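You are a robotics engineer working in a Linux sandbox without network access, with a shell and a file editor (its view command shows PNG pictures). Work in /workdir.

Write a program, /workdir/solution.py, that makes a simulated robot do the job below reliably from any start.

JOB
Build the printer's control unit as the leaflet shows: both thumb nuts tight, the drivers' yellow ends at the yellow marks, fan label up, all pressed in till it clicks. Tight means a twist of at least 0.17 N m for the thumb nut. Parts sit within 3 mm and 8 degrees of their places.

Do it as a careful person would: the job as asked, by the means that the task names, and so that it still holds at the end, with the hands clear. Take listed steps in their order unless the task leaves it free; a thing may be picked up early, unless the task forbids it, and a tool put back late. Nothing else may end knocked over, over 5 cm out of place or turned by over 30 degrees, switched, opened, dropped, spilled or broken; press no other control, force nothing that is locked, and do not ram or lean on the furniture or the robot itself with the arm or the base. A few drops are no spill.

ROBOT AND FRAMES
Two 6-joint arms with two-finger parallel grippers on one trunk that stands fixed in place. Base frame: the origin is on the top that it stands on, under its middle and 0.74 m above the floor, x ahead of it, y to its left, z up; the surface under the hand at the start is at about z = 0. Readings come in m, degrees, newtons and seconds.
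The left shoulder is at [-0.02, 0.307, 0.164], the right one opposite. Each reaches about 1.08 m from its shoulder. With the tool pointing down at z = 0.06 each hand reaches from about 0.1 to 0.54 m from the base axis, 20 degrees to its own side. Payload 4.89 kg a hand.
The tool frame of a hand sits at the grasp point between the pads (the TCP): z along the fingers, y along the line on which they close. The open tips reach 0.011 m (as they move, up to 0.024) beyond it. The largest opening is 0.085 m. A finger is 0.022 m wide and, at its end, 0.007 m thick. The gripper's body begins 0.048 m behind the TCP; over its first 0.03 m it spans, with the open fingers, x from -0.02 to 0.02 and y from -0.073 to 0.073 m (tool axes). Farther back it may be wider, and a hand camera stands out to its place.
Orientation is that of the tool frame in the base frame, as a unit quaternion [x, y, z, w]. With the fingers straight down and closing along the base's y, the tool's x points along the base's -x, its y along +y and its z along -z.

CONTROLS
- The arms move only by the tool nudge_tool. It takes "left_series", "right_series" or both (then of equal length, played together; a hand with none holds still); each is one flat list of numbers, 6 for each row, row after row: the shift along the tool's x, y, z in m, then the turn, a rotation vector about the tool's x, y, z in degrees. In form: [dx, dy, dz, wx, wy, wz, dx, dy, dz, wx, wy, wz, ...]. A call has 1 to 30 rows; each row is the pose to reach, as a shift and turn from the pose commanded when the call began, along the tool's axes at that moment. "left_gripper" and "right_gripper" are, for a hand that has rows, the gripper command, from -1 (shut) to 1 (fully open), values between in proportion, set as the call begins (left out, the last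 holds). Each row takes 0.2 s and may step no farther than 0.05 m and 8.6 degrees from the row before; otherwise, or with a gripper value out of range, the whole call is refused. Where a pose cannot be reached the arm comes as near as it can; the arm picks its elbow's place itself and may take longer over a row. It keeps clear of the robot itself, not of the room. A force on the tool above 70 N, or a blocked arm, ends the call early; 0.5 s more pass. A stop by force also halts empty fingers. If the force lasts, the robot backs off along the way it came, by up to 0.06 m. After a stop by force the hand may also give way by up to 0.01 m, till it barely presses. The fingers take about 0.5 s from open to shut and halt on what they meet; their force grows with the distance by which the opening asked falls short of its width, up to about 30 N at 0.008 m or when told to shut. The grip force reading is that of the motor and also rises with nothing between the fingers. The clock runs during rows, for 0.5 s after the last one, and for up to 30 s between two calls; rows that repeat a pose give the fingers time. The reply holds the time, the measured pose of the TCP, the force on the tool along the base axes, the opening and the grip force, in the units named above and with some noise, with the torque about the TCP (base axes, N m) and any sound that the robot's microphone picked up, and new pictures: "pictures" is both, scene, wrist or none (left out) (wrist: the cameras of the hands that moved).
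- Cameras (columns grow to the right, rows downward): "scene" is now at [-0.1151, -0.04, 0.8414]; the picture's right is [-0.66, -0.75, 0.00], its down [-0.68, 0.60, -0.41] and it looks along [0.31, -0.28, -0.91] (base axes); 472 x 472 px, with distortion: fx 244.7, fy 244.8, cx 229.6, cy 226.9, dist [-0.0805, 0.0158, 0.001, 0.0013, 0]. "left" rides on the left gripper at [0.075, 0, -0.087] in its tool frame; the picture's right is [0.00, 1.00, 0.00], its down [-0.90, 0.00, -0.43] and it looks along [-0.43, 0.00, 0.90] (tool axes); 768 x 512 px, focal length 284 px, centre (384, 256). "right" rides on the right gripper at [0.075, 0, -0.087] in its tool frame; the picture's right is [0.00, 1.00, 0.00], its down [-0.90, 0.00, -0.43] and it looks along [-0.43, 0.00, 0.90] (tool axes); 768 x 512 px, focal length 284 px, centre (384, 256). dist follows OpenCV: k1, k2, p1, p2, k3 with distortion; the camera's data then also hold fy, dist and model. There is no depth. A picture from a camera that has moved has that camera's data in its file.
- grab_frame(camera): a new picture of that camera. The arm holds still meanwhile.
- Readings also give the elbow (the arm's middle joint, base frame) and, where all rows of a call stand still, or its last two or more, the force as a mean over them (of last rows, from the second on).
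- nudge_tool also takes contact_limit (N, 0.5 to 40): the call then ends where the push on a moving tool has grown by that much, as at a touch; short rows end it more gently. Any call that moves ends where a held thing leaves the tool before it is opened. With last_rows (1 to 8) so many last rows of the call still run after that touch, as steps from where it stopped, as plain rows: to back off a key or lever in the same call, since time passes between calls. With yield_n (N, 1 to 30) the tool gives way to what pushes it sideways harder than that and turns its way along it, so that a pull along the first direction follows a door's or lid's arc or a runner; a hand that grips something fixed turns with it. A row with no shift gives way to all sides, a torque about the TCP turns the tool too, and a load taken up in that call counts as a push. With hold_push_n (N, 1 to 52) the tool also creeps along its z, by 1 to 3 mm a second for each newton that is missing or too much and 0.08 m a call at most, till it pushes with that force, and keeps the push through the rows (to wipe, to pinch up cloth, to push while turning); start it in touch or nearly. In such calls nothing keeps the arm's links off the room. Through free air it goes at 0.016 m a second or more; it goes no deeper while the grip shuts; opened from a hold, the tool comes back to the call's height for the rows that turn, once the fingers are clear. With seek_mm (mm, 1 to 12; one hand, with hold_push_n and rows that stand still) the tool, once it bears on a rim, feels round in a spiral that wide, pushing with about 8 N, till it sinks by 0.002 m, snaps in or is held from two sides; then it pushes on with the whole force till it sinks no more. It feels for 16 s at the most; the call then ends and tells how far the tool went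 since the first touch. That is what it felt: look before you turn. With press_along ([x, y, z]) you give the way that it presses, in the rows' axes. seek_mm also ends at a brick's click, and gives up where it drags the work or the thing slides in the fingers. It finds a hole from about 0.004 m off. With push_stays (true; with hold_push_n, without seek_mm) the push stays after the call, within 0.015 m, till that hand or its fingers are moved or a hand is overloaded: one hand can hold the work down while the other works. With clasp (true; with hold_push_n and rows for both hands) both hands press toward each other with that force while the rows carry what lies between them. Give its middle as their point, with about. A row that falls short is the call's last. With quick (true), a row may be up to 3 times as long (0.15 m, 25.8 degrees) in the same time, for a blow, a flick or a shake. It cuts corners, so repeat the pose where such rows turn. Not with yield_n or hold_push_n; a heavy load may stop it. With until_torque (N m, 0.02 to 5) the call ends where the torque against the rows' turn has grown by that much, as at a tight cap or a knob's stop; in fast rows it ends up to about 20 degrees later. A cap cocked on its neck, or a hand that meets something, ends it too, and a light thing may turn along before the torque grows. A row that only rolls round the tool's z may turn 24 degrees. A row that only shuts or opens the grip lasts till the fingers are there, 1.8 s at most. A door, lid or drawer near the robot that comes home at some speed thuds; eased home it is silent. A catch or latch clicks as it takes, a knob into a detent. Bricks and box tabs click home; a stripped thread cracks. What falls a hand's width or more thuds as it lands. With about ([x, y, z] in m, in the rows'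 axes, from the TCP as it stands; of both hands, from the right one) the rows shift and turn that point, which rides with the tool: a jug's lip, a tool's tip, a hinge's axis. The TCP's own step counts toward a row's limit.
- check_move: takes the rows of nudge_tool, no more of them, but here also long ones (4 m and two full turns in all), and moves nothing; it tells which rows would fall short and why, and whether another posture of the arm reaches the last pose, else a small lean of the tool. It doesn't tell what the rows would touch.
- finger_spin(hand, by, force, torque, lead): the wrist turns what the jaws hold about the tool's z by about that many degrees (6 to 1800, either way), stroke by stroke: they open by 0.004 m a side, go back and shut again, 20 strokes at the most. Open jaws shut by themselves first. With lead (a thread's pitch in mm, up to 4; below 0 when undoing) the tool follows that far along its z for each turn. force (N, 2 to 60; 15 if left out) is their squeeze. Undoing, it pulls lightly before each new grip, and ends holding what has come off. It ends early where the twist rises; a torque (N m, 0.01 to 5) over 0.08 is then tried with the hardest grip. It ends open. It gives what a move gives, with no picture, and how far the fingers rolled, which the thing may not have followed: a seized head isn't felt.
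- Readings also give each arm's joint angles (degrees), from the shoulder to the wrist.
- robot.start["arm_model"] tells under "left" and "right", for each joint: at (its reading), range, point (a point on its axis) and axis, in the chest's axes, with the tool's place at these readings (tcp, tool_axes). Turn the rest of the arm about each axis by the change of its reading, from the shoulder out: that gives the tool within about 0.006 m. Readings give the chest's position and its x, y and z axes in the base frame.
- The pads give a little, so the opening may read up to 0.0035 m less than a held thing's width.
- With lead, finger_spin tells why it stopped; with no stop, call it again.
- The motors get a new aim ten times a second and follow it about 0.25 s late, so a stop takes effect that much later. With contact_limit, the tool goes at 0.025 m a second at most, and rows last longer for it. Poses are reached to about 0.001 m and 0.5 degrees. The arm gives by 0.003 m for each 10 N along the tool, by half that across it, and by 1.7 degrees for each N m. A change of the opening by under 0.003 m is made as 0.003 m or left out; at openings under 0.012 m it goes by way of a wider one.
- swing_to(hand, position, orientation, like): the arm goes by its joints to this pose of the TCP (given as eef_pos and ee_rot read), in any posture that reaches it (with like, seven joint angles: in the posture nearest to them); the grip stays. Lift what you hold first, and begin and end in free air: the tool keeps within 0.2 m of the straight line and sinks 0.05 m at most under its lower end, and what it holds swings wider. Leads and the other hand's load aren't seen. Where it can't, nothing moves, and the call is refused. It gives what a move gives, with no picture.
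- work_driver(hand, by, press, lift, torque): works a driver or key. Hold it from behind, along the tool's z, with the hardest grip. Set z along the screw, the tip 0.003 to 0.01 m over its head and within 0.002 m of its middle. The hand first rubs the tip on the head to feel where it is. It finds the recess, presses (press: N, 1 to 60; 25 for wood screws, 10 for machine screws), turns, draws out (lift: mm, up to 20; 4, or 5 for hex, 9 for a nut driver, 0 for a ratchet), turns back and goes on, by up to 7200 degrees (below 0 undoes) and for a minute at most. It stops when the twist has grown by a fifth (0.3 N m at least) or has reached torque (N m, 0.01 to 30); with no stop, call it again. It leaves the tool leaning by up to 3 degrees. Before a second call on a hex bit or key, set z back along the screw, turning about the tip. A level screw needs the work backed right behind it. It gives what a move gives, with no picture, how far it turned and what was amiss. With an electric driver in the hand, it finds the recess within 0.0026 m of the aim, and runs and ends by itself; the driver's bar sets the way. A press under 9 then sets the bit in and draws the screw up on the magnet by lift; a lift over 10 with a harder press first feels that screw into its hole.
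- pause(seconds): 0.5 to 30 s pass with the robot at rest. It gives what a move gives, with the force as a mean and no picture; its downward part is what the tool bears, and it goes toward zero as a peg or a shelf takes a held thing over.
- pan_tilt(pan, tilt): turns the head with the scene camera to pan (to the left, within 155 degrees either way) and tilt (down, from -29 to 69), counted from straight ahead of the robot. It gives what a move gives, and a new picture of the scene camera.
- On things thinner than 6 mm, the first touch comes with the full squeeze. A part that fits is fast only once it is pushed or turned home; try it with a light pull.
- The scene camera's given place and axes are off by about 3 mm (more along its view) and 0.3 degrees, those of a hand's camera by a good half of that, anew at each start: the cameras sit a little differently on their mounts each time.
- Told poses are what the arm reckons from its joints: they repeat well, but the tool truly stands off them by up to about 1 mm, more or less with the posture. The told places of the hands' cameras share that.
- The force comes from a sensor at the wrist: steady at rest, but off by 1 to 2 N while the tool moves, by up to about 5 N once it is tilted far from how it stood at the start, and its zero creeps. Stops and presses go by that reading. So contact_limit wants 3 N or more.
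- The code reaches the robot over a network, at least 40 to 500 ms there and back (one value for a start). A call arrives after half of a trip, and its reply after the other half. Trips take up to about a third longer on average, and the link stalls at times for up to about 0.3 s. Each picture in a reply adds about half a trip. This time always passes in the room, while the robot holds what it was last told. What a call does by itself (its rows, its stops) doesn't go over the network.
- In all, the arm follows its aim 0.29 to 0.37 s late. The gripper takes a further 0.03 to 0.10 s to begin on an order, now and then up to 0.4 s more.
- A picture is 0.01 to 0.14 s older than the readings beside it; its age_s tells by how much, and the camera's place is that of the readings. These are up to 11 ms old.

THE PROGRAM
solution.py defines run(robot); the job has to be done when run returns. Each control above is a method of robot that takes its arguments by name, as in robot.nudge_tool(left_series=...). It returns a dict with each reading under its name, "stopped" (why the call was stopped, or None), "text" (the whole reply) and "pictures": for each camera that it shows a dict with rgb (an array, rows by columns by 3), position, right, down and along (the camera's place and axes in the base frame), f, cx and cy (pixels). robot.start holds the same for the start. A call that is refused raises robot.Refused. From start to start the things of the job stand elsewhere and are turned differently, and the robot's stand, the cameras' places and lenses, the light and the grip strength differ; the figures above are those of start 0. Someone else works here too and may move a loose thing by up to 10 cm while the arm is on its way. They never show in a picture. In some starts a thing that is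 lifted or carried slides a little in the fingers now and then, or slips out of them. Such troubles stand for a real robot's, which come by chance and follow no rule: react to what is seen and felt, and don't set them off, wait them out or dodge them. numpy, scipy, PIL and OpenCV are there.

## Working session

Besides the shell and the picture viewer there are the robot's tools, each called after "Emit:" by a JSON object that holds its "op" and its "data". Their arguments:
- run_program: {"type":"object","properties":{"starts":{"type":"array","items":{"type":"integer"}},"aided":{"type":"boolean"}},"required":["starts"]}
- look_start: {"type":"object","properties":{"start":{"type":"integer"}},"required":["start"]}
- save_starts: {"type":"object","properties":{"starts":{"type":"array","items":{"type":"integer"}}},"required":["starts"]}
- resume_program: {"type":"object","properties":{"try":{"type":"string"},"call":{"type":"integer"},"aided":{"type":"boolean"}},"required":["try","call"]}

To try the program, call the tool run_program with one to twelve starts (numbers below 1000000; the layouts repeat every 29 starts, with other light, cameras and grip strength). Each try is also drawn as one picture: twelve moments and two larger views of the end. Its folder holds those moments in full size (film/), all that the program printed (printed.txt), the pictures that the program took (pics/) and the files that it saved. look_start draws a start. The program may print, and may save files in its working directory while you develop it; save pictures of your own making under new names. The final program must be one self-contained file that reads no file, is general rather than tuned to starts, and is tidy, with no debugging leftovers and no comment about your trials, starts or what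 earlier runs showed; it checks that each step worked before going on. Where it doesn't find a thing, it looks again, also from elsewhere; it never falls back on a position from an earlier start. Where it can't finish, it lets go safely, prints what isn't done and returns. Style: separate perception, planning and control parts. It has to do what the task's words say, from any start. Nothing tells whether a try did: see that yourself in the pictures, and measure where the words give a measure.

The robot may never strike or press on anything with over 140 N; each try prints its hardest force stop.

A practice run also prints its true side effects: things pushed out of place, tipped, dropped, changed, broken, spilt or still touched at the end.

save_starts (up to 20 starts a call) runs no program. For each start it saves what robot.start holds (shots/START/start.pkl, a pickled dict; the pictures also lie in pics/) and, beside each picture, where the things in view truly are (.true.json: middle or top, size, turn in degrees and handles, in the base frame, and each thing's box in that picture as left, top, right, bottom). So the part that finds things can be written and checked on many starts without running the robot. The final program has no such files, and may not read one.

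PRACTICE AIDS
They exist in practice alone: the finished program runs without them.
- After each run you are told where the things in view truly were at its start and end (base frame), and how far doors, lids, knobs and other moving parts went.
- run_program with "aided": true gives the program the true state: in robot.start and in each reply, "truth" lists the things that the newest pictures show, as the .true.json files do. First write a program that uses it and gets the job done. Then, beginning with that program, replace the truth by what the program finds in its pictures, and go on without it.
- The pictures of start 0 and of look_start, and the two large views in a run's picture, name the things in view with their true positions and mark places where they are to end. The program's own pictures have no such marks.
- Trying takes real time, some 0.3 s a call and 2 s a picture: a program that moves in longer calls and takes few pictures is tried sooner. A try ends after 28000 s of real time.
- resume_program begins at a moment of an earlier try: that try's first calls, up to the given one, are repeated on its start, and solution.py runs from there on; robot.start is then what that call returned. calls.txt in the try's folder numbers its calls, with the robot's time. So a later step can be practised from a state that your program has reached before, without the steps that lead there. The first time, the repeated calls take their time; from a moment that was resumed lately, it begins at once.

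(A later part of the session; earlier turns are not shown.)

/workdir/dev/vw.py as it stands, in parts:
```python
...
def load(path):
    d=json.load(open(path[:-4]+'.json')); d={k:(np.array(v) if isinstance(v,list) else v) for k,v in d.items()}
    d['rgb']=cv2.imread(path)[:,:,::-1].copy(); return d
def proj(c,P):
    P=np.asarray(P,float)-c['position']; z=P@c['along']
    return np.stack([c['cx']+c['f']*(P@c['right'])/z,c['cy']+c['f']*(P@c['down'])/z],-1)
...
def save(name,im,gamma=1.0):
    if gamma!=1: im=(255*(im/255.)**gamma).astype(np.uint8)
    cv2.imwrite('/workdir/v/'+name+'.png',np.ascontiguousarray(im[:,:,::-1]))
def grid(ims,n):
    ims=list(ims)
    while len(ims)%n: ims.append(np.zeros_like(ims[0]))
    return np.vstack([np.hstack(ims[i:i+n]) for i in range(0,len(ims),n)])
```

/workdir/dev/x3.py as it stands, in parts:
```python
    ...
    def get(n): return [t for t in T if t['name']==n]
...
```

View /workdir/v/a.png

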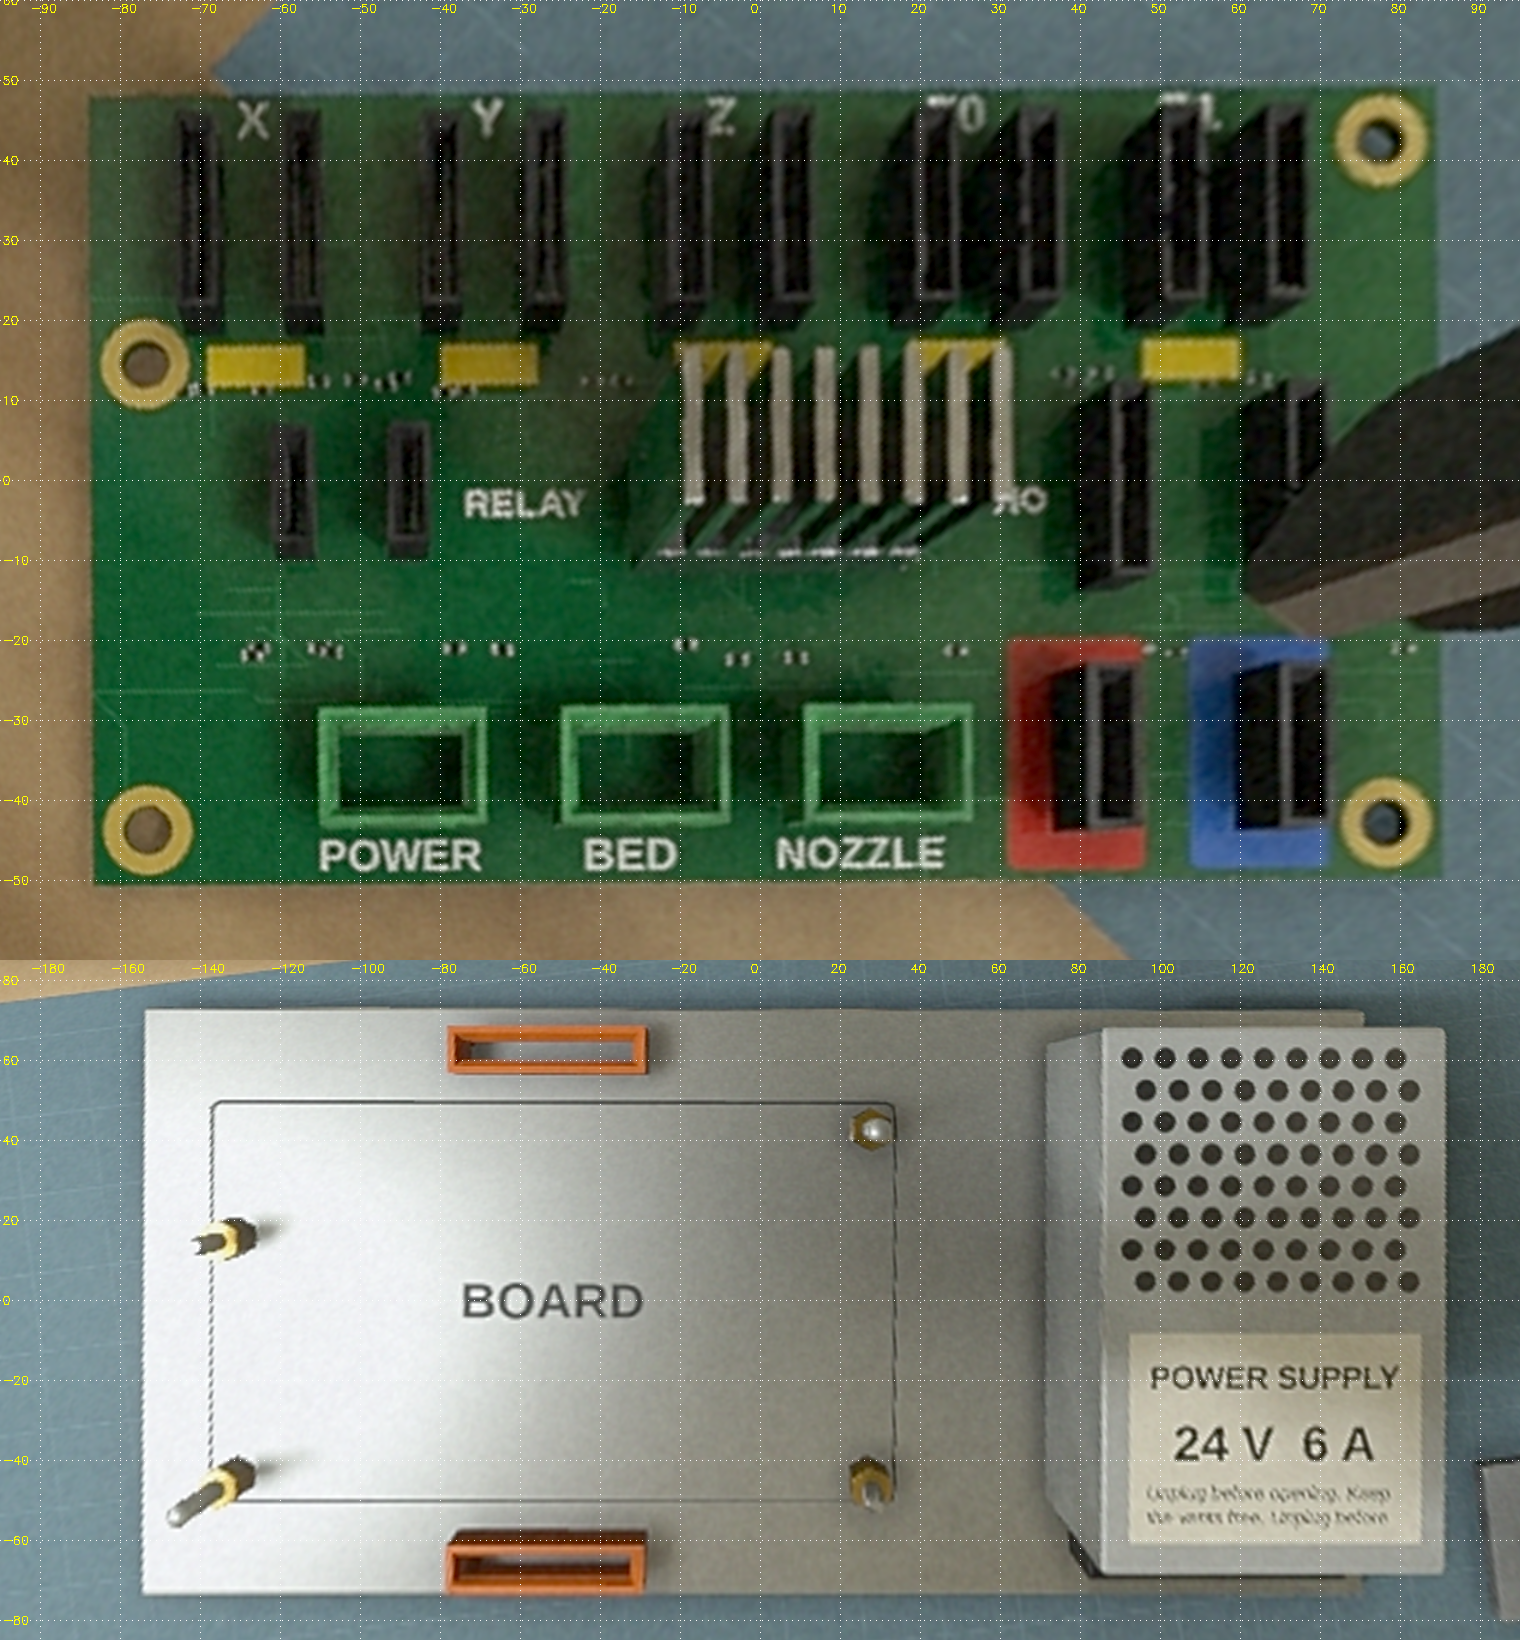

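```bash
cd /workdir; mkdir -p src; cat > src/10_geometry.py <<'E'
import itertools
from collections import namedtuple

import cv2
import numpy as np
from scipy import ndimage
from scipy.spatial.transform import Rotation

MM = 1e-3
DEG = np.pi / 180
UP = np.array([0.0, 0.0, 1.0])


# =============================================================================
# Geometry: poses are 4 x 4 matrices, lengths are metres, angles radians
# =============================================================================

def unit(v):
    return np.asarray(v, float) / np.linalg.norm(v)


def pose(position=(0, 0, 0), rotation=None):
    out = np.eye(4)
    out[:3, 3] = position
    if rotation is not None:
        out[:3, :3] = rotation
    return out


def turn(axis, angle):
    """Rotation about the x (0), y (1) or z (2) axis."""
    out, i, j = np.eye(3), (axis + 1) % 3, (axis + 2) % 3
    out[i, i] = out[j, j] = np.cos(angle)
    out[j, i] = np.sin(angle)
    out[i, j] = -out[j, i]
    return out


def flat_pose(x, y, z, yaw):
    return pose((x, y, z), turn(2, yaw))


def yaw_of(frame):
    return np.arctan2(frame[1, 0], frame[0, 0])


def wrap(angle):
    return (angle + np.pi) % (2 * np.pi) - np.pi


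def inverse(frame):
    return pose(-frame[:3, :3].T @ frame[:3, 3], frame[:3, :3].T)


def apply(frame, points):
    return np.asarray(points) @ frame[:3, :3].T + frame[:3, 3]


def shifted(frame, offset):
    return pose(frame[:3, 3] + offset, frame[:3, :3])


def axes_from(z, y):
    z = unit(z)
    y = unit(y - z * np.dot(y, z))
    return np.column_stack([np.cross(y, z), y, z])


def angle_between(a, b):
    return np.arccos(np.clip((np.trace(a[:3, :3].T @ b[:3, :3]) - 1) / 2, -1, 1))


def distance(a, b):
    return np.linalg.norm(a[:3, 3] - b[:3, 3])


def twisted(frame, twist, centre):
    """The frame shifted by twist[:3] and turned by twist[3:] about a point."""
    rotation = Rotation.from_rotvec(twist[3:]).as_matrix()
    return pose(centre - rotation @ centre + twist[:3], rotation) @ frame


Piece = namedtuple('Piece', 'material outline z0 z1')


def block(material, x, y, width, depth, z0, z1):
    """An upright box; all measures in mm."""
    corners = np.array([(-1, -1), (1, -1), (1, 1), (-1, 1)]) * (width / 2, depth / 2)
    return [Piece(material, (corners + (x, y)) * MM, z0 * MM, z1 * MM)]


def rod(material, x, y, radius, z0, z1, sides=12):
    """An upright round or hexagonal rod; all measures in mm."""
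    angles = np.arange(sides) * 2 * np.pi / sides
    corners = radius * np.column_stack([np.cos(angles), np.sin(angles)])
    return [Piece(material, (corners + (x, y)) * MM, z0 * MM, z1 * MM)]


def socket(material, x, y, width, depth, z0, z1, wall):
    """Four walls round an opening; all measures in mm."""
    pieces = block(material + ' floor', x, y, width - 2 * wall, depth - 2 * wall, z0, z0 + 0.3)
    for side in (-1, 1):
        pieces += block(material, x + side * (width - wall) / 2, y, wall, depth, z0, z1)
        pieces += block(material, x, y + side * (depth - wall) / 2, width - 2 * wall, wall, z0, z1)
    return pieces


class Shape:
    """Upright prisms. Faces of one material that look the same way share a shade."""

    def __init__(self, pieces):
        self.pieces = pieces
        vertices, normals, self.faces, self.shade_of, shades = [], [], [], [], {}
        for piece in pieces:
            n, first = len(piece.outline), len(vertices)
            vertices += [(x, y, z) for z in (piece.z0, piece.z1) for x, y in piece.outline]
            faces = [(range(n, 2 * n), UP)]
            if piece.z1 - piece.z0 > 0.35 * MM:
                faces.append((range(n), -UP))
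                for i in range(n):
                    j = (i + 1) % n
                    dx, dy = piece.outline[j] - piece.outline[i]
                    faces.append(((i, j, n + j, n + i), unit((dy, -dx, 0))))
            for corners, normal in faces:
                key = piece.material, tuple(np.round(normal * 2.2).astype(int))
                self.shade_of.append(shades.setdefault(key, len(shades) + 1))
                self.faces.append(first + np.array(corners))
                normals.append(normal)
        self.vertices, self.normals = np.array(vertices), np.array(normals)
        self.anchors = self.vertices[[face[0] for face in self.faces]]
        self.materials = [None] + [material.split()[0] for material, _ in shades]
        self.low, self.high = self.vertices.min(0), self.vertices.max(0)
        self.centre = (self.low + self.high) / 2
        self.radius = np.linalg.norm(self.high - self.low) / 2
E
cat > src/30_fit.py <<'E'


# =============================================================================
# Perception: pictures, drawing shapes into them and fitting their poses
# =============================================================================

class Picture:
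    """A pinhole picture with the pose of its camera (x right, y down, z along)."""

    def __init__(self, rgb, eye, focal, centre, usable=None):
        self.rgb, self.eye, self.focal, self.centre = rgb, eye, focal, np.asarray(centre, float)
        self.usable = np.ones(rgb.shape[:2], bool) if usable is None else usable
        self.size = np.array(rgb.shape[1::-1])

    @classmethod
    def from_reply(cls, data):
        rgb, focal, centre = np.asarray(data['rgb']), data['f'], (data['cx'], data['cy'])
        usable = None
        if data.get('dist') is not None:
            lens = np.array([[focal, 0, centre[0]], [0, data.get('fy', focal), centre[1]], [0, 0, 1]])
            ideal = np.array([[focal, 0, centre[0]], [0, focal, centre[1]], [0, 0, 1]])
            u, v = cv2.initUndistortRectifyMap(lens, np.asarray(data['dist'], float), None, ideal,
                                               rgb.shape[1::-1], cv2.CV_32FC1)
            usable = (u >= 0) & (v >= 0) & (u <= rgb.shape[1] - 1) & (v <= rgb.shape[0] - 1)
            rgb = cv2.remap(rgb, u, v, cv2.INTER_CUBIC, borderMode=cv2.BORDER_REPLICATE)
        eye = pose(data['position'], axes_from(data['along'], np.asarray(data['down'], float)))
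        return cls(rgb.astype(np.float32) / 255, eye, focal, np.array(centre) - 0.5, usable)

    def reduced(self, factor):
        if factor == 1:
            return self
        size = self.size // factor
        cut = np.s_[:size[1] * factor, :size[0] * factor]
        rgb = cv2.resize(self.rgb[cut], size, interpolation=cv2.INTER_AREA)
        usable = cv2.resize(self.usable[cut].astype(np.float32), size, interpolation=cv2.INTER_AREA)
        return Picture(rgb, self.eye, self.focal / factor, (self.centre + 0.5) / factor - 0.5, usable > 0.99)

    def project(self, points):
        local = apply(inverse(self.eye), points)
        return self.centre + self.focal * local[..., :2] / np.maximum(local[..., 2:], 5 * MM)

    def rays(self, pixels):
        local = (np.asarray(pixels) - self.centre) / self.focal
        return np.concatenate([local, np.ones_like(local[..., :1])], -1) @ self.eye[:3, :3].T

    def on_level(self, pixels, z):
        """The points at height z that these pixels show."""
        rays = self.rays(pixels)
        return self.eye[:3, 3] + rays * (z - self.eye[2, 3]) / np.minimum(rays[..., 2:], -1e-3)

    def shows(self, points):
        pixels = np.round(self.project(points)).astype(int)
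        inside = np.all((pixels >= 0) & (pixels < self.size), -1)
        pixels = np.clip(pixels, 0, self.size - 1)
        return inside & self.usable[pixels[..., 1], pixels[..., 0]]

    def window(self, shape, frame, margin, clip=True):
        """Left, top, right and bottom of the pixels round a shape."""
        pixels = self.project(apply(frame, shape.vertices))
        low = np.floor(pixels.min(0)).astype(int) - margin
        high = np.ceil(pixels.max(0)).astype(int) + margin + 1
        if clip:
            low, high = np.clip(low, 0, self.size), np.clip(high, 0, self.size)
        return (*low, *high)

    def draw(self, shape, frame, window, fine=1):
        """Shade numbers and inverse depths of a shape, with fine x fine samples a pixel."""
        left, top, right, bottom = window
        size = np.array([right - left, bottom - top]) * fine
        shades, nearness = np.zeros(size[::-1], np.uint8), np.zeros(size[::-1], np.float32)
        local = inverse(self.eye) @ frame
        points, normals = apply(local, shape.vertices), shape.normals @ local[:3, :3].T
        offsets = np.sum(normals * apply(local, shape.anchors), 1)
        focal, centre = self.focal * fine, (self.centre - (left, top) + 0.5) * fine - 0.5
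        near = 1 / np.maximum(points[:, 2], 5 * MM)
        pixels = centre + focal * points[:, :2] * near[:, None]
        columns = ((np.arange(size[0]) - centre[0]) / focal).astype(np.float32)
        rows = ((np.arange(size[1]) - centre[1]) / focal).astype(np.float32)[:, None]
        for index in np.flatnonzero(offsets < -1e-4):
            face = shape.faces[index]
            corners = pixels[face]
            u0, v0 = np.maximum(corners.min(0), 0).astype(int)
            u1, v1 = np.minimum(corners.max(0) + 2, size).astype(int)
            if u1 <= u0 or v1 <= v0:
                continue
            inside = np.zeros((v1 - v0, u1 - u0), np.uint8)
            cv2.fillConvexPoly(inside, np.round((corners - (u0, v0)) * 16).astype(np.int32), 1, shift=4)
            a, b, c = (normals[index] / offsets[index]).tolist()
            plane = np.minimum(a * columns[u0:u1] + (b * rows[v0:v1] + c), float(near[face].max()))
            front = (plane > nearness[v0:v1, u0:u1]) & (inside > 0)
            nearness[v0:v1, u0:u1][front] = plane[front]
            shades[v0:v1, u0:u1][front] = shape.shade_of[index]
        return shades, nearness


def blur(image, sigma):
    return cv2.GaussianBlur(image, (0, 0), sigma, borderType=cv2.BORDER_REPLICATE)


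def local_mean(image, weight, sigma):
    return blur(image * weight[..., None], sigma) / (blur(weight, sigma)[..., None] + 1e-12)


class Overlay:
    """A shape drawn over a picture, each shade in the colour that the picture has there."""
    FINE, SOFTNESS, DETAIL = 3, 1.05, 3.0

    def __init__(self, picture, shape, frame):
        self.picture, self.shape = picture, shape
        self.window = left, top, right, bottom = picture.window(shape, frame, 9)
        self.empty = min(right - left, bottom - top) < 12
        if self.empty:
            return
        self.seen = blur(picture.rgb[top:bottom, left:right], 0.6)
        self.usable = picture.usable[top:bottom, left:right].astype(np.float32)
        fine, nearness = picture.draw(shape, frame, self.window, self.FINE)
        middle = np.s_[self.FINE // 2::self.FINE, self.FINE // 2::self.FINE]
        self.shades = fine[middle]
        self.nearness = cv2.dilate(np.ascontiguousarray(nearness[middle]), np.ones((5, 5)))
        self.active = (self.nearness > 0) & (self.usable > 0)
        self.empty = self.active.sum() < 30
        if self.empty:
            return
        outside = self.usable * (self.nearness == 0)
        self.ground = local_mean(self.seen, outside + np.float32(1e-4) * self.usable, 2.5)
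        self.colours = np.zeros((len(shape.materials), 3), np.float32)
        self.colours += self._shade_means(self.seen)
        for _ in range(2):
            self.colours = np.clip(self.colours + self._shade_means(self.seen - self.paint(fine)), 0, 1)
        self.painted = self.paint(fine)
        self.residual = self.detail(self.seen - self.painted)[self.active]

    def _shade_means(self, image):
        shades, weight, count = self.shades.ravel(), self.usable.ravel(), len(self.colours)
        sums = [np.bincount(shades, image[..., i].ravel() * weight, count) for i in range(3)]
        area = np.bincount(shades, weight, count)
        fallback = image[self.active].mean(0)
        return ((np.column_stack(sums) + 0.01 * fallback) / (area[:, None] + 0.01)).astype(np.float32)

    def paint(self, fine):
        table = np.zeros((256, 4), np.float32)
        table[1:len(self.colours), :3], table[0, 3] = self.colours[1:], 1
        layers = cv2.resize(np.take(table, fine, 0), self.seen.shape[1::-1], interpolation=cv2.INTER_AREA)
        layers = blur(layers, self.SOFTNESS)
        return layers[..., :3] + layers[..., 3:] * self.ground

    def detail(self, image):
        return image - local_mean(image, self.usable + np.float32(1e-4), self.DETAIL)

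    def likeness(self):
        """How well the drawn edges match those in the picture, from -1 to 1."""
        if self.empty:
            return 0.0
        seen, painted = self.detail(self.seen)[self.active], self.detail(self.painted)[self.active]
        return float(np.sum(seen * painted) / np.sqrt(np.sum(seen ** 2) * np.sum(painted ** 2) + 1e-12))

    def slopes(self, twists, centre):
        """How the drawing changes under each of these twists of the shape."""
        rows, columns = np.nonzero(self.active)
        pixels = np.column_stack([columns + self.window[0], rows + self.window[1]])
        points = self.picture.eye[:3, 3] + self.picture.rays(pixels) / self.nearness[self.active][:, None]
        along_u = cv2.Sobel(self.painted, -1, 1, 0, ksize=1, scale=0.5)[self.active]
        along_v = cv2.Sobel(self.painted, -1, 0, 1, ksize=1, scale=0.5)[self.active]
        change, out = np.zeros_like(self.seen), []
        for twist in twists:
            moved = points + 1e-5 * (twist[:3] + np.cross(twist[3:], points - centre))
            flow = (self.picture.project(moved) - pixels) / 1e-5
            change[self.active] = -along_u * flow[:, :1] - along_v * flow[:, 1:]
            out.append(self.detail(change)[self.active].ravel())
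        return np.column_stack(out).astype(float)

    def weights(self):
        size = np.sum(self.residual ** 2, 1)
        scale = max(2.5 * np.mean(size), 1e-5)
        return np.repeat(1 / (scale + size), 3)


def freedoms(rotation, shifts, turns):
    """Twists along and about three axes, each as large as is to be expected (mm, degrees)."""
    twists = np.zeros((6, 6))
    twists[:3, :3] = (rotation * shifts).T * MM
    twists[3:, 3:] = (rotation * turns).T * DEG
    return twists[np.any(twists, 1)]


ON_TABLE = freedoms(np.eye(3), (8, 8, 0), (0, 0, 12))
ON_SUPPORT = freedoms(np.eye(3), (8, 8, 1), (0, 0, 12))


def fit_pose(shape, pictures, guess, twists, reductions=(2, 1), rounds=6):
    """Move a shape along the given twists till its edges lie on those in the pictures.

    Returns the pose and its likeness.
    """
    centre, amounts, frame, overlays = apply(guess, shape.centre), np.zeros(len(twists)), guess, []
    for factor in reductions:
        views = [picture.reduced(factor) for picture in pictures]
        for _ in range(rounds):
            overlays = [Overlay(view, shape, frame) for view in views]
            normal, pull, sweep = np.eye(len(twists)), -amounts, 0.0
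            for overlay in overlays:
                if not overlay.empty:
                    slopes = overlay.slopes(twists, centre)
                    weighted = slopes.T * overlay.weights() / 4
                    normal, pull = normal + weighted @ slopes, pull + weighted @ overlay.residual.ravel()
            step = 1.3 * np.linalg.solve(normal, pull)
            amounts = amounts + step
            before, frame = frame, twisted(guess, amounts @ twists, centre)
            for view in views:
                moves = view.project(apply(frame, shape.vertices)) - view.project(apply(before, shape.vertices))
                sweep = max(sweep, np.abs(moves).max())
            if sweep < 0.08:
                break
    return frame, float(np.mean([overlay.likeness() for overlay in overlays]))
E
cat > dev/models0.py <<'E'
def board_m(p):
    g=lambda k,v:p.setdefault(k,v)
    t=g('t',2.0); P=block('pcb',0,0,170,100,0,t)
    for x,y in [(-g('hx',78.),g('hy0',15.)),(-p['hx'],-g('hy',43.)),(p['hx'],p['hy']),(p['hx'],-p['hy'])]:
        P+=rod('gold',x,y,g('ringr',5.6),t,t+.05,16)+rod('hole',x,y,g('holer',2.7),t,t+.1,12)
    for i in range(5):
        x=g('dx',-5.)+(i-2)*g('dp',29.5)
        P+=block('yellow',x+g('ymx',0.),g('ymy',15.3),g('ymw',12.),g('ymd',5.),t,t+.05)
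        for s in(-1,1): P+=socket('black',x+s*g('ds',6.35),g('dy',31.),g('sw',4.6),g('dl',23.),t,g('sh',10.5),g('wall',0.9))
    for s in(-1,1):
        P+=socket('black',g('rx',-53.)+s*g('rs',6.7),g('ry',-2.),p['sw'],g('rl',15.),t,p['sh'],p['wall'])
        P+=socket('black',g('ax',51.5)+s*g('as',10.),g('ay',-2.),p['sw'],g('al',23.),t,p['sh'],p['wall'])
    for i in range(3): P+=socket('green',g('tx',-17.)+(i-1)*g('tp',29.),g('ty',-35.),g('tw',20.),g('td',14.),t,g('th',9.),g('twall',1.5))
    for m,x in(('red',g('f0',39.)),('blue',g('f1',62.))):
        P+=block(m,x,g('ffy',-34.),g('ffw',17.),g('ffd',28.),t,t+.05)+socket('black',x,g('fy',-34.),g('fw',5.6),g('fl',20.),t,g('fh',11.),p['wall'])
    P+=block('steel',g('kx',1.5),g('ky',-2.),g('kw',34.),g('kd',16.),t,g('kb',5.))
    for i in range(8): P+=block('steel',p['kx']+(i-3.5)*(p['kw']-g('kf',1.8))/7,p['ky'],p['kf'],p['kd'],p['kb'],g('kh',28.))
    return P
def chassis_m(p):
    g=lambda k,v:p.setdefault(k,v)
    t=g('t',3.); P=block('plate',0,0,304,146,0,t); bx=g('bx',-52.)
    for x,y,l in[(-78,15,0),(-78,-43,1),(78,43,1),(78,-43,0)]:
        P+=rod('brass',bx+x,y+g('by',0.),g('sr',4.6),t,g('sh',11.),12)+rod('steel',bx+x,y+p['by'],g('pr',2.3),p['sh'],g('ph1',26.) if l else g('ph0',18.),8)
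    for s in(-1,1): P+=socket('orange',g('ox',-52.),s*g('oy',62.),g('ow',48.),g('od',9.),t,g('oh',11.),g('owall',1.5))
    P+=block('steel',g('px',108.),g('py',3.),g('pw',72.),g('pd',112.),t,g('pz',40.))
    P+=block('label',g('lx',108.),g('ly',-25.),g('lw',60.),g('ld',42.),p['pz'],p['pz']+.05)
    P+=block('black',g('kx',108.),g('ky',-59.),g('kw',56.),g('kd',12.),t,g('kh',16.))
    return P
def pinrow(x,n,z1,w=0.9): return sum((block('gold',x,(i-(n-1)/2)*2.54,w,w,0,z1) for i in range(n)),[])
def driver_m(p):
    g=lambda k,v:p.setdefault(k,v)
    P=[]
    for s in(-1,1): P+=pinrow(s*6.35,8,g('pin',6.),g('pw',1.))+block('black',s*6.35,0,2.5,20.4,p['pin'],g('z1',8.5))
    P+=block('purple',0,0,g('w',15.2),g('d',20.6),p['z1'],g('z2',10.1))
    P+=block('blue',0,g('hy',2.5),g('hw',12.),g('hd',13.),p['z2'],g('h',24.))
    P+=block('yellow',0,g('yy',-7.),g('yw',8.),g('yd',4.5),p['z2'],g('yh',14.))
    return P
def relay_m(p):
    g=lambda k,v:p.setdefault(k,v)
    P=[]
    for s in(-1,1): P+=pinrow(s*g('px',6.7),4,g('pin',6.),g('pw',1.))+block('black',s*p['px'],0,2.5,g('hl',10.2),p['pin'],g('z1',8.5))
    return P+block('white',0,0,g('w',20.),g('d',16.),p['z1'],g('h',24.))
def radio_m(p):
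    g=lambda k,v:p.setdefault(k,v)
    P=[]
    for s in(-1,1): P+=pinrow(s*g('px',10.),8,g('pin',6.),g('pw',1.))+block('black',s*p['px'],0,2.5,g('hl',20.4),p['pin'],g('z1',8.5))
    P+=block('black',0,0,g('w',24.),g('d',22.),p['z1'],g('z2',10.1))+block('steel',0,g('cy',0.),g('cw',17.),g('cd',16.),p['z2'],g('z3',20.))
    return P+rod('gold',0,0,g('nr',3.),p['z3'],g('z4',23.5),6)+rod('black',0,0,g('ar',4.5),p['z4'],g('h',37.5))
def fuse_m(p):
    g=lambda k,v:p.setdefault(k,v)
    P=block('red',0,0,g('w',5.),g('d',19.),g('z1',6.5),g('h',19.))
    for s in(-1,1): P+=block('steel',0,s*g('by',4.7),g('bt',0.8),g('bw',5.2),0,p['z1'])
    return P
def terminal_m(p):
    g=lambda k,v:p.setdefault(k,v)
    P=block('green',0,0,g('w',19.),g('d',13.),g('z1',7.),g('h',20.5))+block('green',0,g('py',0.),g('pw',15.5),g('pd',9.),g('z0',0.),p['z1'])
    for s in(-1,1): P+=block('copper',s*g('cx',4.6),g('cy',4.5),g('cw',4.),g('cd',2.),p['h'],g('ch',21.2))+rod('hole',s*p['cx'],g('sy',-1.),g('sr',2.),p['h'],p['h']+.05,8)
    return P
def nut_m(p):
    g=lambda k,v:p.setdefault(k,v)
    return rod('brass',0,0,g('r',11.9),g('z1',6.),g('h',18.),24)+rod('brass',0,0,g('r0',7.),0,p['z1'])+rod('hole',0,0,g('rh',2.8),p['h'],p['h']+.05)
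def fan_m(p):
    g=lambda k,v:p.setdefault(k,v)
    h=g('h',15.); P=block('black',0,0,g('w',50.),p['w'],0,h)+rod('hole',0,0,g('R',22.),h,h+.05,24)+rod('label',0,0,g('r',9.8),h,h+.2,24)
    P+=block('black',0,0,2*p['R'],g('sp',2.6),h,h+.1)+block('black',0,0,p['sp'],2*p['R'],h,h+.1)
    for a in(-1,1):
        for b in(-1,1): P+=rod('hole',a*g('hp',20.),b*p['hp'],g('hr',2.6),h,h+.05)
    return P
def bridge_m(p):
    g=lambda k,v:p.setdefault(k,v)
    P=block('orange',0,0,g('w',52.),g('l',128.),g('z2',51.),g('z3',55.))+rod('hole',0,0,g('hr',14.),p['z3'],p['z3']+.05,16)
    for s in(-1,1):
        P+=block('orange',0,s*g('ly',62.),g('lw',52.),g('lt',4.),g('z1',7.),p['z2'])+block('orange',0,s*p['ly'],g('tw',43.),p['lt'],0,p['z1'])
        P+=block('orange',s*(p['w']-g('ft',3.))/2,0,p['ft'],2*p['ly']-p['lt'],g('fz',43.),p['z2'])
        for u in(-1,1): P+=rod('orange',s*g('pp',20.),u*p['pp'],g('pr',2.2),p['z3'],g('h',64.),8)
    return P
E
cat > dev/off.py <<'E'
import sys,json,glob,time
sys.path.insert(0,'/workdir/dev')
import vw
for f in ['src/10_geometry.py','src/30_fit.py','dev/models0.py']: exec(open('/workdir/'+f).read())
np.set_printoptions(precision=3,suppress=True,linewidth=160)
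FM=np.ones((512,768),np.uint8)
for poly in [[(272,292),(292,292),(292,345),(258,420),(280,480),(310,436),(384,436),(384,512),(0,512),(0,480),(95,375),(180,362),(240,308)]]:
    cv2.fillPoly(FM,[np.array(poly)],0); cv2.fillPoly(FM,[np.array([(767-x,y) for x,y in poly])],0)
def pic(path,cal=None,mask=True):
    p=Picture.from_reply(vw.load(path))
    if mask and 'scene' not in path: p.usable=FM>0
    if cal is not None: p.eye=p.eye@cal
    return p
def calm(v): return pose(v[:3]*MM,Rotation.from_rotvec(v[3:]*DEG).as_matrix())
def dimfit(fn,p,pics,frame,keys,cal=None,rest=None,iters=8,free=(0,1,5),scale=1,calfree=False):
    """joint fit of dims, pose and camera offset by finite differences"""
    cal=np.zeros(6) if cal is None else cal.copy(); fn(p); tw=np.zeros(6); centre=frame[:3,3].copy()
    eyes=[q.eye.copy() for q in pics]
    names=[('d',k) for k in keys]+[('p',i) for i in free]+([('c',i) for i in range(6)] if calfree else [])
    def state(name=None,d=0):
        pp=dict(p); t=tw.copy(); c=cal.copy()
        if name:
            if name[0]=='d': pp[name[1]]+=d
            elif name[0]=='p': t[name[1]]+=d
            else: c[name[1]]+=d
        sh=Shape(fn(pp)); fr=twisted(frame,t*[MM,MM,MM,DEG,DEG,DEG],centre)
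        return sh,fr,calm(c)
    for it in range(iters):
        sh,fr,C=state(); H=np.zeros((len(names),)*2); g=np.zeros(len(names)); lk=[]
        hs=[(0.3 if n[0]=='d' or n[1]<3 else (0.12 if n[0]=='c' else min(1.5,0.3e-3/sh.radius/DEG)))*scale for n in names]
        st=[(state(n,h),state(n,-h)) for n,h in zip(names,hs)]
        for q,e in zip(pics,eyes):
            q.eye=e@C; v=q.reduced(scale); o=Overlay(v,sh,fr)
            if o.empty: continue
            lk.append(o.likeness()); J=[]
            for (a,b),h in zip(st,hs):
                ims=[]
                for s_,f_,c_ in(a,b):
                    v.eye=e@c_; ims.append(o.paint(v.draw(s_,f_,o.window,3)[0]))
                J.append(o.detail((ims[0]-ims[1])/np.float32(2*h))[o.active].ravel())
            J=np.column_stack(J).astype(float); W=J.T*o.weights()/4; H+=W@J; g+=W@o.residual.ravel()
        pr=np.array([1/0.7**2 if n[0]=='d' else (1/0.17**2 if n[0]=='c' and n[1]>2 else 0.1) for n in names])
        g-=np.array([pr[i]*cal[n[1]] if n[0]=='c' else 0 for i,n in enumerate(names)])
        d=np.linalg.solve(H+np.diag(pr),g)*1.3
        for n,x in zip(names,d):
            if n[0]=='d': p[n[1]]+=x
            elif n[0]=='p': tw[n[1]]+=x
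            else: cal[n[1]]+=x
    sh,fr,C=state()
    for q,e in zip(pics,eyes): q.eye=e
    print('like',np.array(lk),'last step',np.abs(d).max().round(2),'cal',cal,'pos',fr[:3,3]*1000,'tw',tw)
    if keys: print({k:round(float(p[k]),2) for k in keys})
    return fr,cal
def sbs(pics,sh,fr,size=300):
    out=[]
    for q in pics:
        o=Overlay(q,sh,fr)
        if o.empty: continue
        s=size/max(o.seen.shape[:2]); t=[]
        for im in(o.seen,o.painted):
            c=np.zeros((size,size,3),np.uint8); r=cv2.resize((np.clip(im,0,1)**.75*255).astype(np.uint8),None,fx=s,fy=s,interpolation=cv2.INTER_CUBIC)[:size,:size]; c[:r.shape[0],:r.shape[1]]=r; t.append(c)
        out.append(np.vstack(t))
    return out
E
cat > dev/t1.py <<'E'
exec(open('/workdir/dev/off.py').read())
import pickle
D='/workdir/runs/005_start1/pics/'
pics=[pic(D+f'{n:03d}_left.png') for n in (2,5,7,9,10)]
p={}; sh=Shape(board_m(p)); fr=flat_pose(.181,.228,0,-46*DEG)
t=time.time(); fr,lk=fit_pose(sh,pics,fr,ON_TABLE,(4,2)); print(time.time()-t,fr[:3,3],yaw_of(fr)/DEG,lk)
fr,cal=dimfit(board_m,p,pics,fr,[],iters=5,calfree=True,scale=2)
keys=[k for k in p if k not in('t',)]
fr,cal=dimfit(board_m,p,pics,fr,[k for k in keys if k not in('wall','kf','twall','holer')],cal,iters=3,calfree=True,scale=2); print(time.time()-t)
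pickle.dump((p,fr,cal),open('/workdir/dev/board.pkl','wb'))
for q in pics: q.eye=q.eye@calm(cal)
vw.save('a',np.hstack(sbs(pics[:4:2],Shape(board_m(p)),fr,700)))
E
timeout 500 python3 dev/t1.py
```

```text
0.9410903453826904 [0.181 0.227 0.   ] -45.60339057229062 0.6075476884841919
like [0.596 0.677 0.654 0.654 0.652] last step 0.11 cal [ 0.684 -0.82  -1.463 -0.191 -0.107  0.199] pos [180.583 227.574   0.   ] tw [-0.494  0.396  0.     0.     0.    -0.276]
like [0.665 0.741 0.719 0.718 0.739] last step 0.58 cal [ 0.011 -0.194 -1.429 -0.002  0.144  0.324] pos [180.62  227.745   0.   ] tw [0.037 0.171 0.    0.    0.    0.01 ]
{'hx': 77.97, 'hy0': 16.11, 'hy': 42.9, 'ringr': 5.55, 'dx': -5.52, 'dp': 29.4, 'ymx': 0.47, 'ymy': 15.7, 'ymw': 11.87, 'ymd': 4.76, 'ds': 5.88, 'dy': 30.54, 'sw': 6.29, 'dl': 23.11, 'sh': 9.62, 'rx': -52.22, 'rs': 6.93, 'ry': -2.34, 'rl': 13.13, 'ax': 51.11, 'as': 10.68, 'ay': -2.05, 'al': 22.65, 'tx': -16.92, 'tp': 28.96, 'ty': -36.45, 'tw': 19.65, 'td': 14.21, 'th': 9.9, 'f0': 38.86, 'f1': 61.79, 'ffy': -34.05, 'ffw': 16.99, 'ffd': 29.16, 'fy': -33.66, 'fw': 7.5, 'fl': 19.57, 'fh': 8.35, 'kx': 2.73, 'ky': -3.38, 'kw': 34.26, 'kd': 16.8, 'kb': 3.7, 'kh': 27.27}
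25.79084801673889
```

View /workdir/v/a.png

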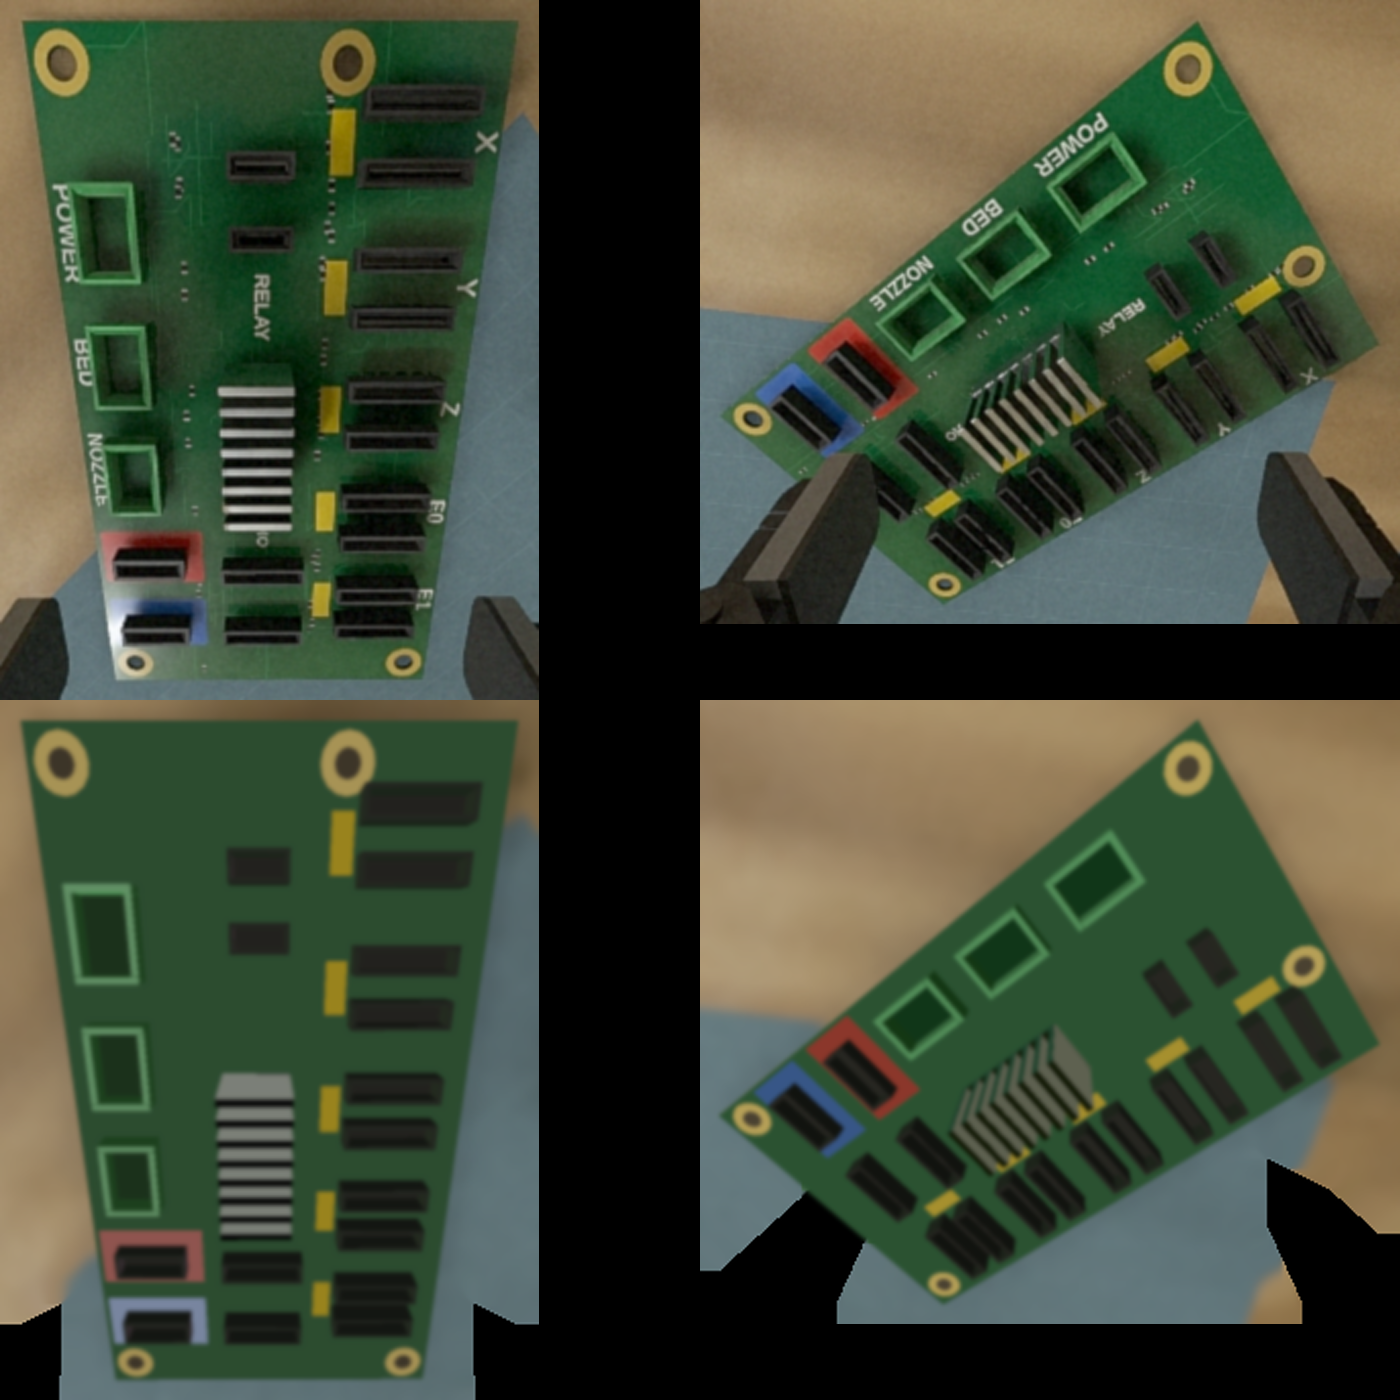

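```bash
cd /workdir; cat > dev/t2.py <<'E'
exec(open('/workdir/dev/off.py').read())
import pickle
D='/workdir/runs/005_start1/pics/'
pics=[pic(D+f'{n:03d}_left.png') for n in (2,3,5,7,9,10)]
p,fr,cal=pickle.load(open('/workdir/dev/board.pkl','rb'))
p.update(sw=4.8,ds=6.35,sh=10.5,fw=5.4,fh=10.5,rs=6.7,hx=78,hy=43,hy0=16,kh=28,kb=4,wall=0.8,**{'as':10.2})
fr,cal=dimfit(board_m,p,pics,fr,['dx','dp','dy','sh','rx','ry','ax','ay','tx','ty','th','fh','fy','f0','f1','ymx','ymy','kx','ky','kw','kd','kh','as','rs','ds','t','dl','rl','al','fl','tw','td','twall','sw','fw'],cal,iters=4,calfree=True,scale=1)
pickle.dump((p,fr,cal),open('/workdir/dev/board2.pkl','wb'))
for q in pics: q.eye=q.eye@calm(cal)
def avg(z,res=0.125):
    X,Y=np.meshgrid(np.arange(-88,88,res),np.arange(53,-53,-res)); P=apply(fr,np.stack([X,Y,X*0+z],-1)*MM)
    S=0;W=0
    for q in pics:
        uv=q.project(P).astype(np.float32); w=q.shows(P)*(1/np.linalg.norm(P-q.eye[:3,3],axis=-1))**4
        S=S+cv2.remap(q.rgb,uv[...,0],uv[...,1],cv2.INTER_CUBIC)*w[...,None]; W=W+w
    return S/W[...,None]
im=(np.clip(avg(10.5),0,1)**.55*255).astype(np.uint8)
for x in range(-80,81,10):
    im[::5,int((x+88)*8)]=255; cv2.putText(im,str(x),(int((x+88)*8)-10,12),0,.4,(255,255,0))
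for y in range(-50,51,10):
    im[int((53-y)*8),::5]=255; cv2.putText(im,str(y),(0,int((53-y)*8)),0,.4,(255,255,0))
vw.save('a',im)
E
cat > dev/t3.py <<'E'
exec(open('/workdir/dev/off.py').read())
import pickle
D='/workdir/runs/005_start1/pics/'
_,_,cal=pickle.load(open('/workdir/dev/board.pkl','rb')); C=calm(cal)
out=[]
def lying(sh,axis,ang,x,y,yaw):
    R=turn(2,yaw*DEG)@turn(axis,ang*DEG); v=sh.vertices@R.T; c=R@sh.centre
    return pose((x-c[0],y-c[1],-v[:,2].min()),R)
def go(fn,pics,x,y,rests,fixed,free=(0,1,2,5),cal=None,calfree=False):
    p={}; sh=Shape(fn(p)); best=(-1,)
    for axis,ang in rests:
        for yaw in range(0,360,20):
            fr=lying(sh,axis,ang,x,y,yaw); lk=np.mean([Overlay(q.reduced(2),sh,fr).likeness() for q in pics])
            if lk>best[0]: best=(lk,fr,axis,ang,yaw)
    fr,lk=fit_pose(sh,pics,best[1],ON_TABLE); print(fn.__name__,best[2:],lk)
    fr,c=dimfit(fn,p,pics,fr,[k for k in p if k not in fixed],iters=6,free=free,cal=cal,calfree=calfree)
    sh=Shape(fn(p)); print('  lowest',apply(fr,sh.vertices)[:,2].min()*1000,'up',fr[2,:3])
    for q in pics: q.eye=q.eye@calm(c)
    out.extend(sbs(pics,sh,fr,230)[:2]); return c
L=lambda ns:[pic(D+f'{n:03d}_left.png',C) for n in ns]
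go(relay_m,L((13,14,16,17)),.323,.306,[(0,90)],['pw','hl'])
go(radio_m,L((22,23,25,26)),.436,.198,[(0,100)],['pw','hl'])
go(fuse_m,L((31,32,34,35)),.317,.224,[(1,90)],['bt'])
D6='/workdir/runs/006_start1/pics/'
Rr=lambda ns,C=None:[pic(D6+f'{n:03d}_right.png',C) for n in ns]
c=go(fan_m,Rr((12,13,15)),.441,-.208,[(0,0)],['h','w'],free=(0,1,5),calfree=True); C2=calm(c)
go(terminal_m,Rr((4,6,7),C2),.347,-.331,[(0,90),(0,-90)],[])
go(nut_m,Rr((19,20,22),C2),.445,-.057,[(0,0)],['r0'],free=(0,1))
go(driver_m,[pic(D+f'{n:03d}_right.png',C2) for n in(61,62,64)],.259,-.309,[(1,97),(1,-97)],['pw'])
go(bridge_m,Rr((26,28,29,31),C2),.512,-.331,[(1,90)],['hr'])
vw.save('b',vw.grid(out,8))
E
(timeout 500 python3 dev/t2.py > /tmp/o2 2>&1 &) ; timeout 500 python3 dev/t3.py; sleep 15; cat /tmp/o2
```

```text
relay_m (0, 90, 220) 0.8246126174926758
like [0.868 0.904 0.895 0.907] last step 0.14 cal [0. 0. 0. 0. 0. 0.] pos [328.892 295.553   8.438] tw [0.019 0.058 0.438 0.    0.    0.001]
{'px': 7.01, 'pin': 6.09, 'z1': 8.14, 'w': 19.46, 'd': 13.81, 'h': 24.09}
  lowest 1.5326951893096397 up [0. 1. 0.]
radio_m (0, 100, 40) 0.6645096391439438
like [0.774 0.82  0.553 0.782] last step 0.05 cal [0. 0. 0. 0. 0. 0.] pos [422.782 211.018  12.691] tw [ 0.322 -0.104  0.105  0.     0.    -0.26 ]
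{'px': 10.53, 'pin': 6.01, 'z1': 8.31, 'w': 24.22, 'd': 21.6, 'z2': 9.95, 'cy': 0.64, 'cw': 16.73, 'cd': 16.38, 'z3': 19.42, 'nr': 3.04, 'z4': 23.07, 'ar': 4.39, 'h': 37.14}
  lowest 0.3248219628548994 up [ 0.     0.985 -0.174]
fuse_m (1, 90, 140) 0.8147896081209183
like [0.753 0.876 0.902 0.767] last step 0.08 cal [0. 0. 0. 0. 0. 0.] pos [324.653 218.164   2.748] tw [ 0.127 -0.025  0.248  0.     0.     0.157]
{'w': 4.6, 'd': 18.71, 'z1': 6.76, 'h': 18.98, 'by': 4.7, 'bw': 5.33}
  lowest 0.44893317750544515 up [-1.  0.  0.]
fan_m (0, 0, 140) 0.36512673397858936
like [0.866 0.865 0.875] last step 0.27 cal [ 0.143  1.063 -3.151 -0.326 -0.018 -0.032] pos [ 441.248 -207.837    0.   ] tw [ 2.086  0.13   0.     0.     0.    -0.245]
{'R': 23.13, 'r': 10.36, 'sp': 2.56, 'hp': 20.12, 'hr': 3.02}
  lowest 0.0 up [0. 0. 1.]
terminal_m (0, 90, 200) 0.8153546253840128
like [0.942 0.811 0.851] last step 0.26 cal [0. 0. 0. 0. 0. 0.] pos [ 351.914 -339.853    6.7  ] tw [ 0.109 -0.215  0.2    0.     0.    -0.183]
{'w': 18.49, 'd': 12.47, 'z1': 7.0, 'h': 20.82, 'py': 0.34, 'pw': 15.15, 'pd': 7.58, 'z0': 0.04, 'cx': 4.51, 'cy': 5.38, 'cw': 4.17, 'cd': 0.5, 'ch': 22.11, 'sy': -0.34, 'sr': 1.93}
  lowest 0.4648980148890423 up [0. 1. 0.]
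nut_m (0, 0, 40) 0.6533196767171224
like [0.907 0.639 0.462] last step 0.07 cal [0. 0. 0. 0. 0. 0.] pos [445.763 -56.379   0.   ] tw [ 0.259 -0.156  0.     0.     0.     0.   ]
{'r': 11.82, 'z1': 9.07, 'h': 17.64, 'rh': 3.14}
  lowest 0.0 up [0. 0. 1.]
driver_m (1, -97, 180) 0.6231532096862793
like [0.725 0.726 0.829] last step 0.35 cal [0. 0. 0. 0. 0. 0.] pos [ 248.518 -310.641    8.73 ] tw [ 0.349 -0.096 -0.151  0.     0.     1.491]
{'pin': 5.74, 'z1': 7.94, 'w': 16.58, 'd': 20.69, 'z2': 9.61, 'hy': 2.51, 'hw': 12.07, 'hd': 11.77, 'h': 23.03, 'yy': -7.15, 'yw': 9.74, 'yd': 5.29, 'yh': 14.6}
  lowest -0.6676619712754992 up [ 0.993  0.    -0.122]
bridge_m (1, 90, 80) 0.6589335799217224
like [0.752 0.756 0.654 0.771] last step 0.3 cal [0. 0. 0. 0. 0. 0.] pos [ 510.036 -363.364   26.795] tw [0.125 0.862 0.795 0.    0.    0.008]
{'w': 50.78, 'l': 127.51, 'z2': 49.58, 'z3': 54.14, 'ly': 62.1, 'lw': 50.6, 'lt': 3.85, 'z1': 8.29, 'tw': 38.85, 'ft': -0.05, 'fz': 42.0, 'pp': 19.9, 'pr': 2.61, 'h': 64.61}
  lowest 1.3577161099762105 up [-1.  0.  0.]
```

```bash
sleep 20; cat /tmp/o2
```

```text
like [0.711 0.596 0.63  0.692 0.692 0.798] last step 0.28 cal [-0.043 -0.08  -1.74   0.047  0.173  0.158] pos [180.604 227.893   0.   ] tw [-0.016  0.148  0.     0.     0.     0.176]
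{'dx': -5.08, 'dp': 29.42, 'dy': 30.85, 'sh': 10.29, 'rx': -51.86, 'ry': -2.35, 'ax': 51.84, 'ay': -2.15, 'tx': -16.97, 'ty': -36.16, 'th': 10.21, 'fh': 10.17, 'fy': -34.0, 'f0': 38.94, 'f1': 61.92, 'ymx': 0.03, 'ymy': 15.61, 'kx': 2.5, 'ky': -3.15, 'kw': 33.94, 'kd': 16.15, 'kh': 27.48, 'as': 10.5, 'rs': 6.97, 'ds': 6.34, 't': 2.24, 'dl': 23.34, 'rl': 13.7, 'al': 23.2, 'fl': 19.71, 'tw': 20.05, 'td': 14.08, 'twall': 1.51, 'sw': 5.04, 'fw': 6.15}
```

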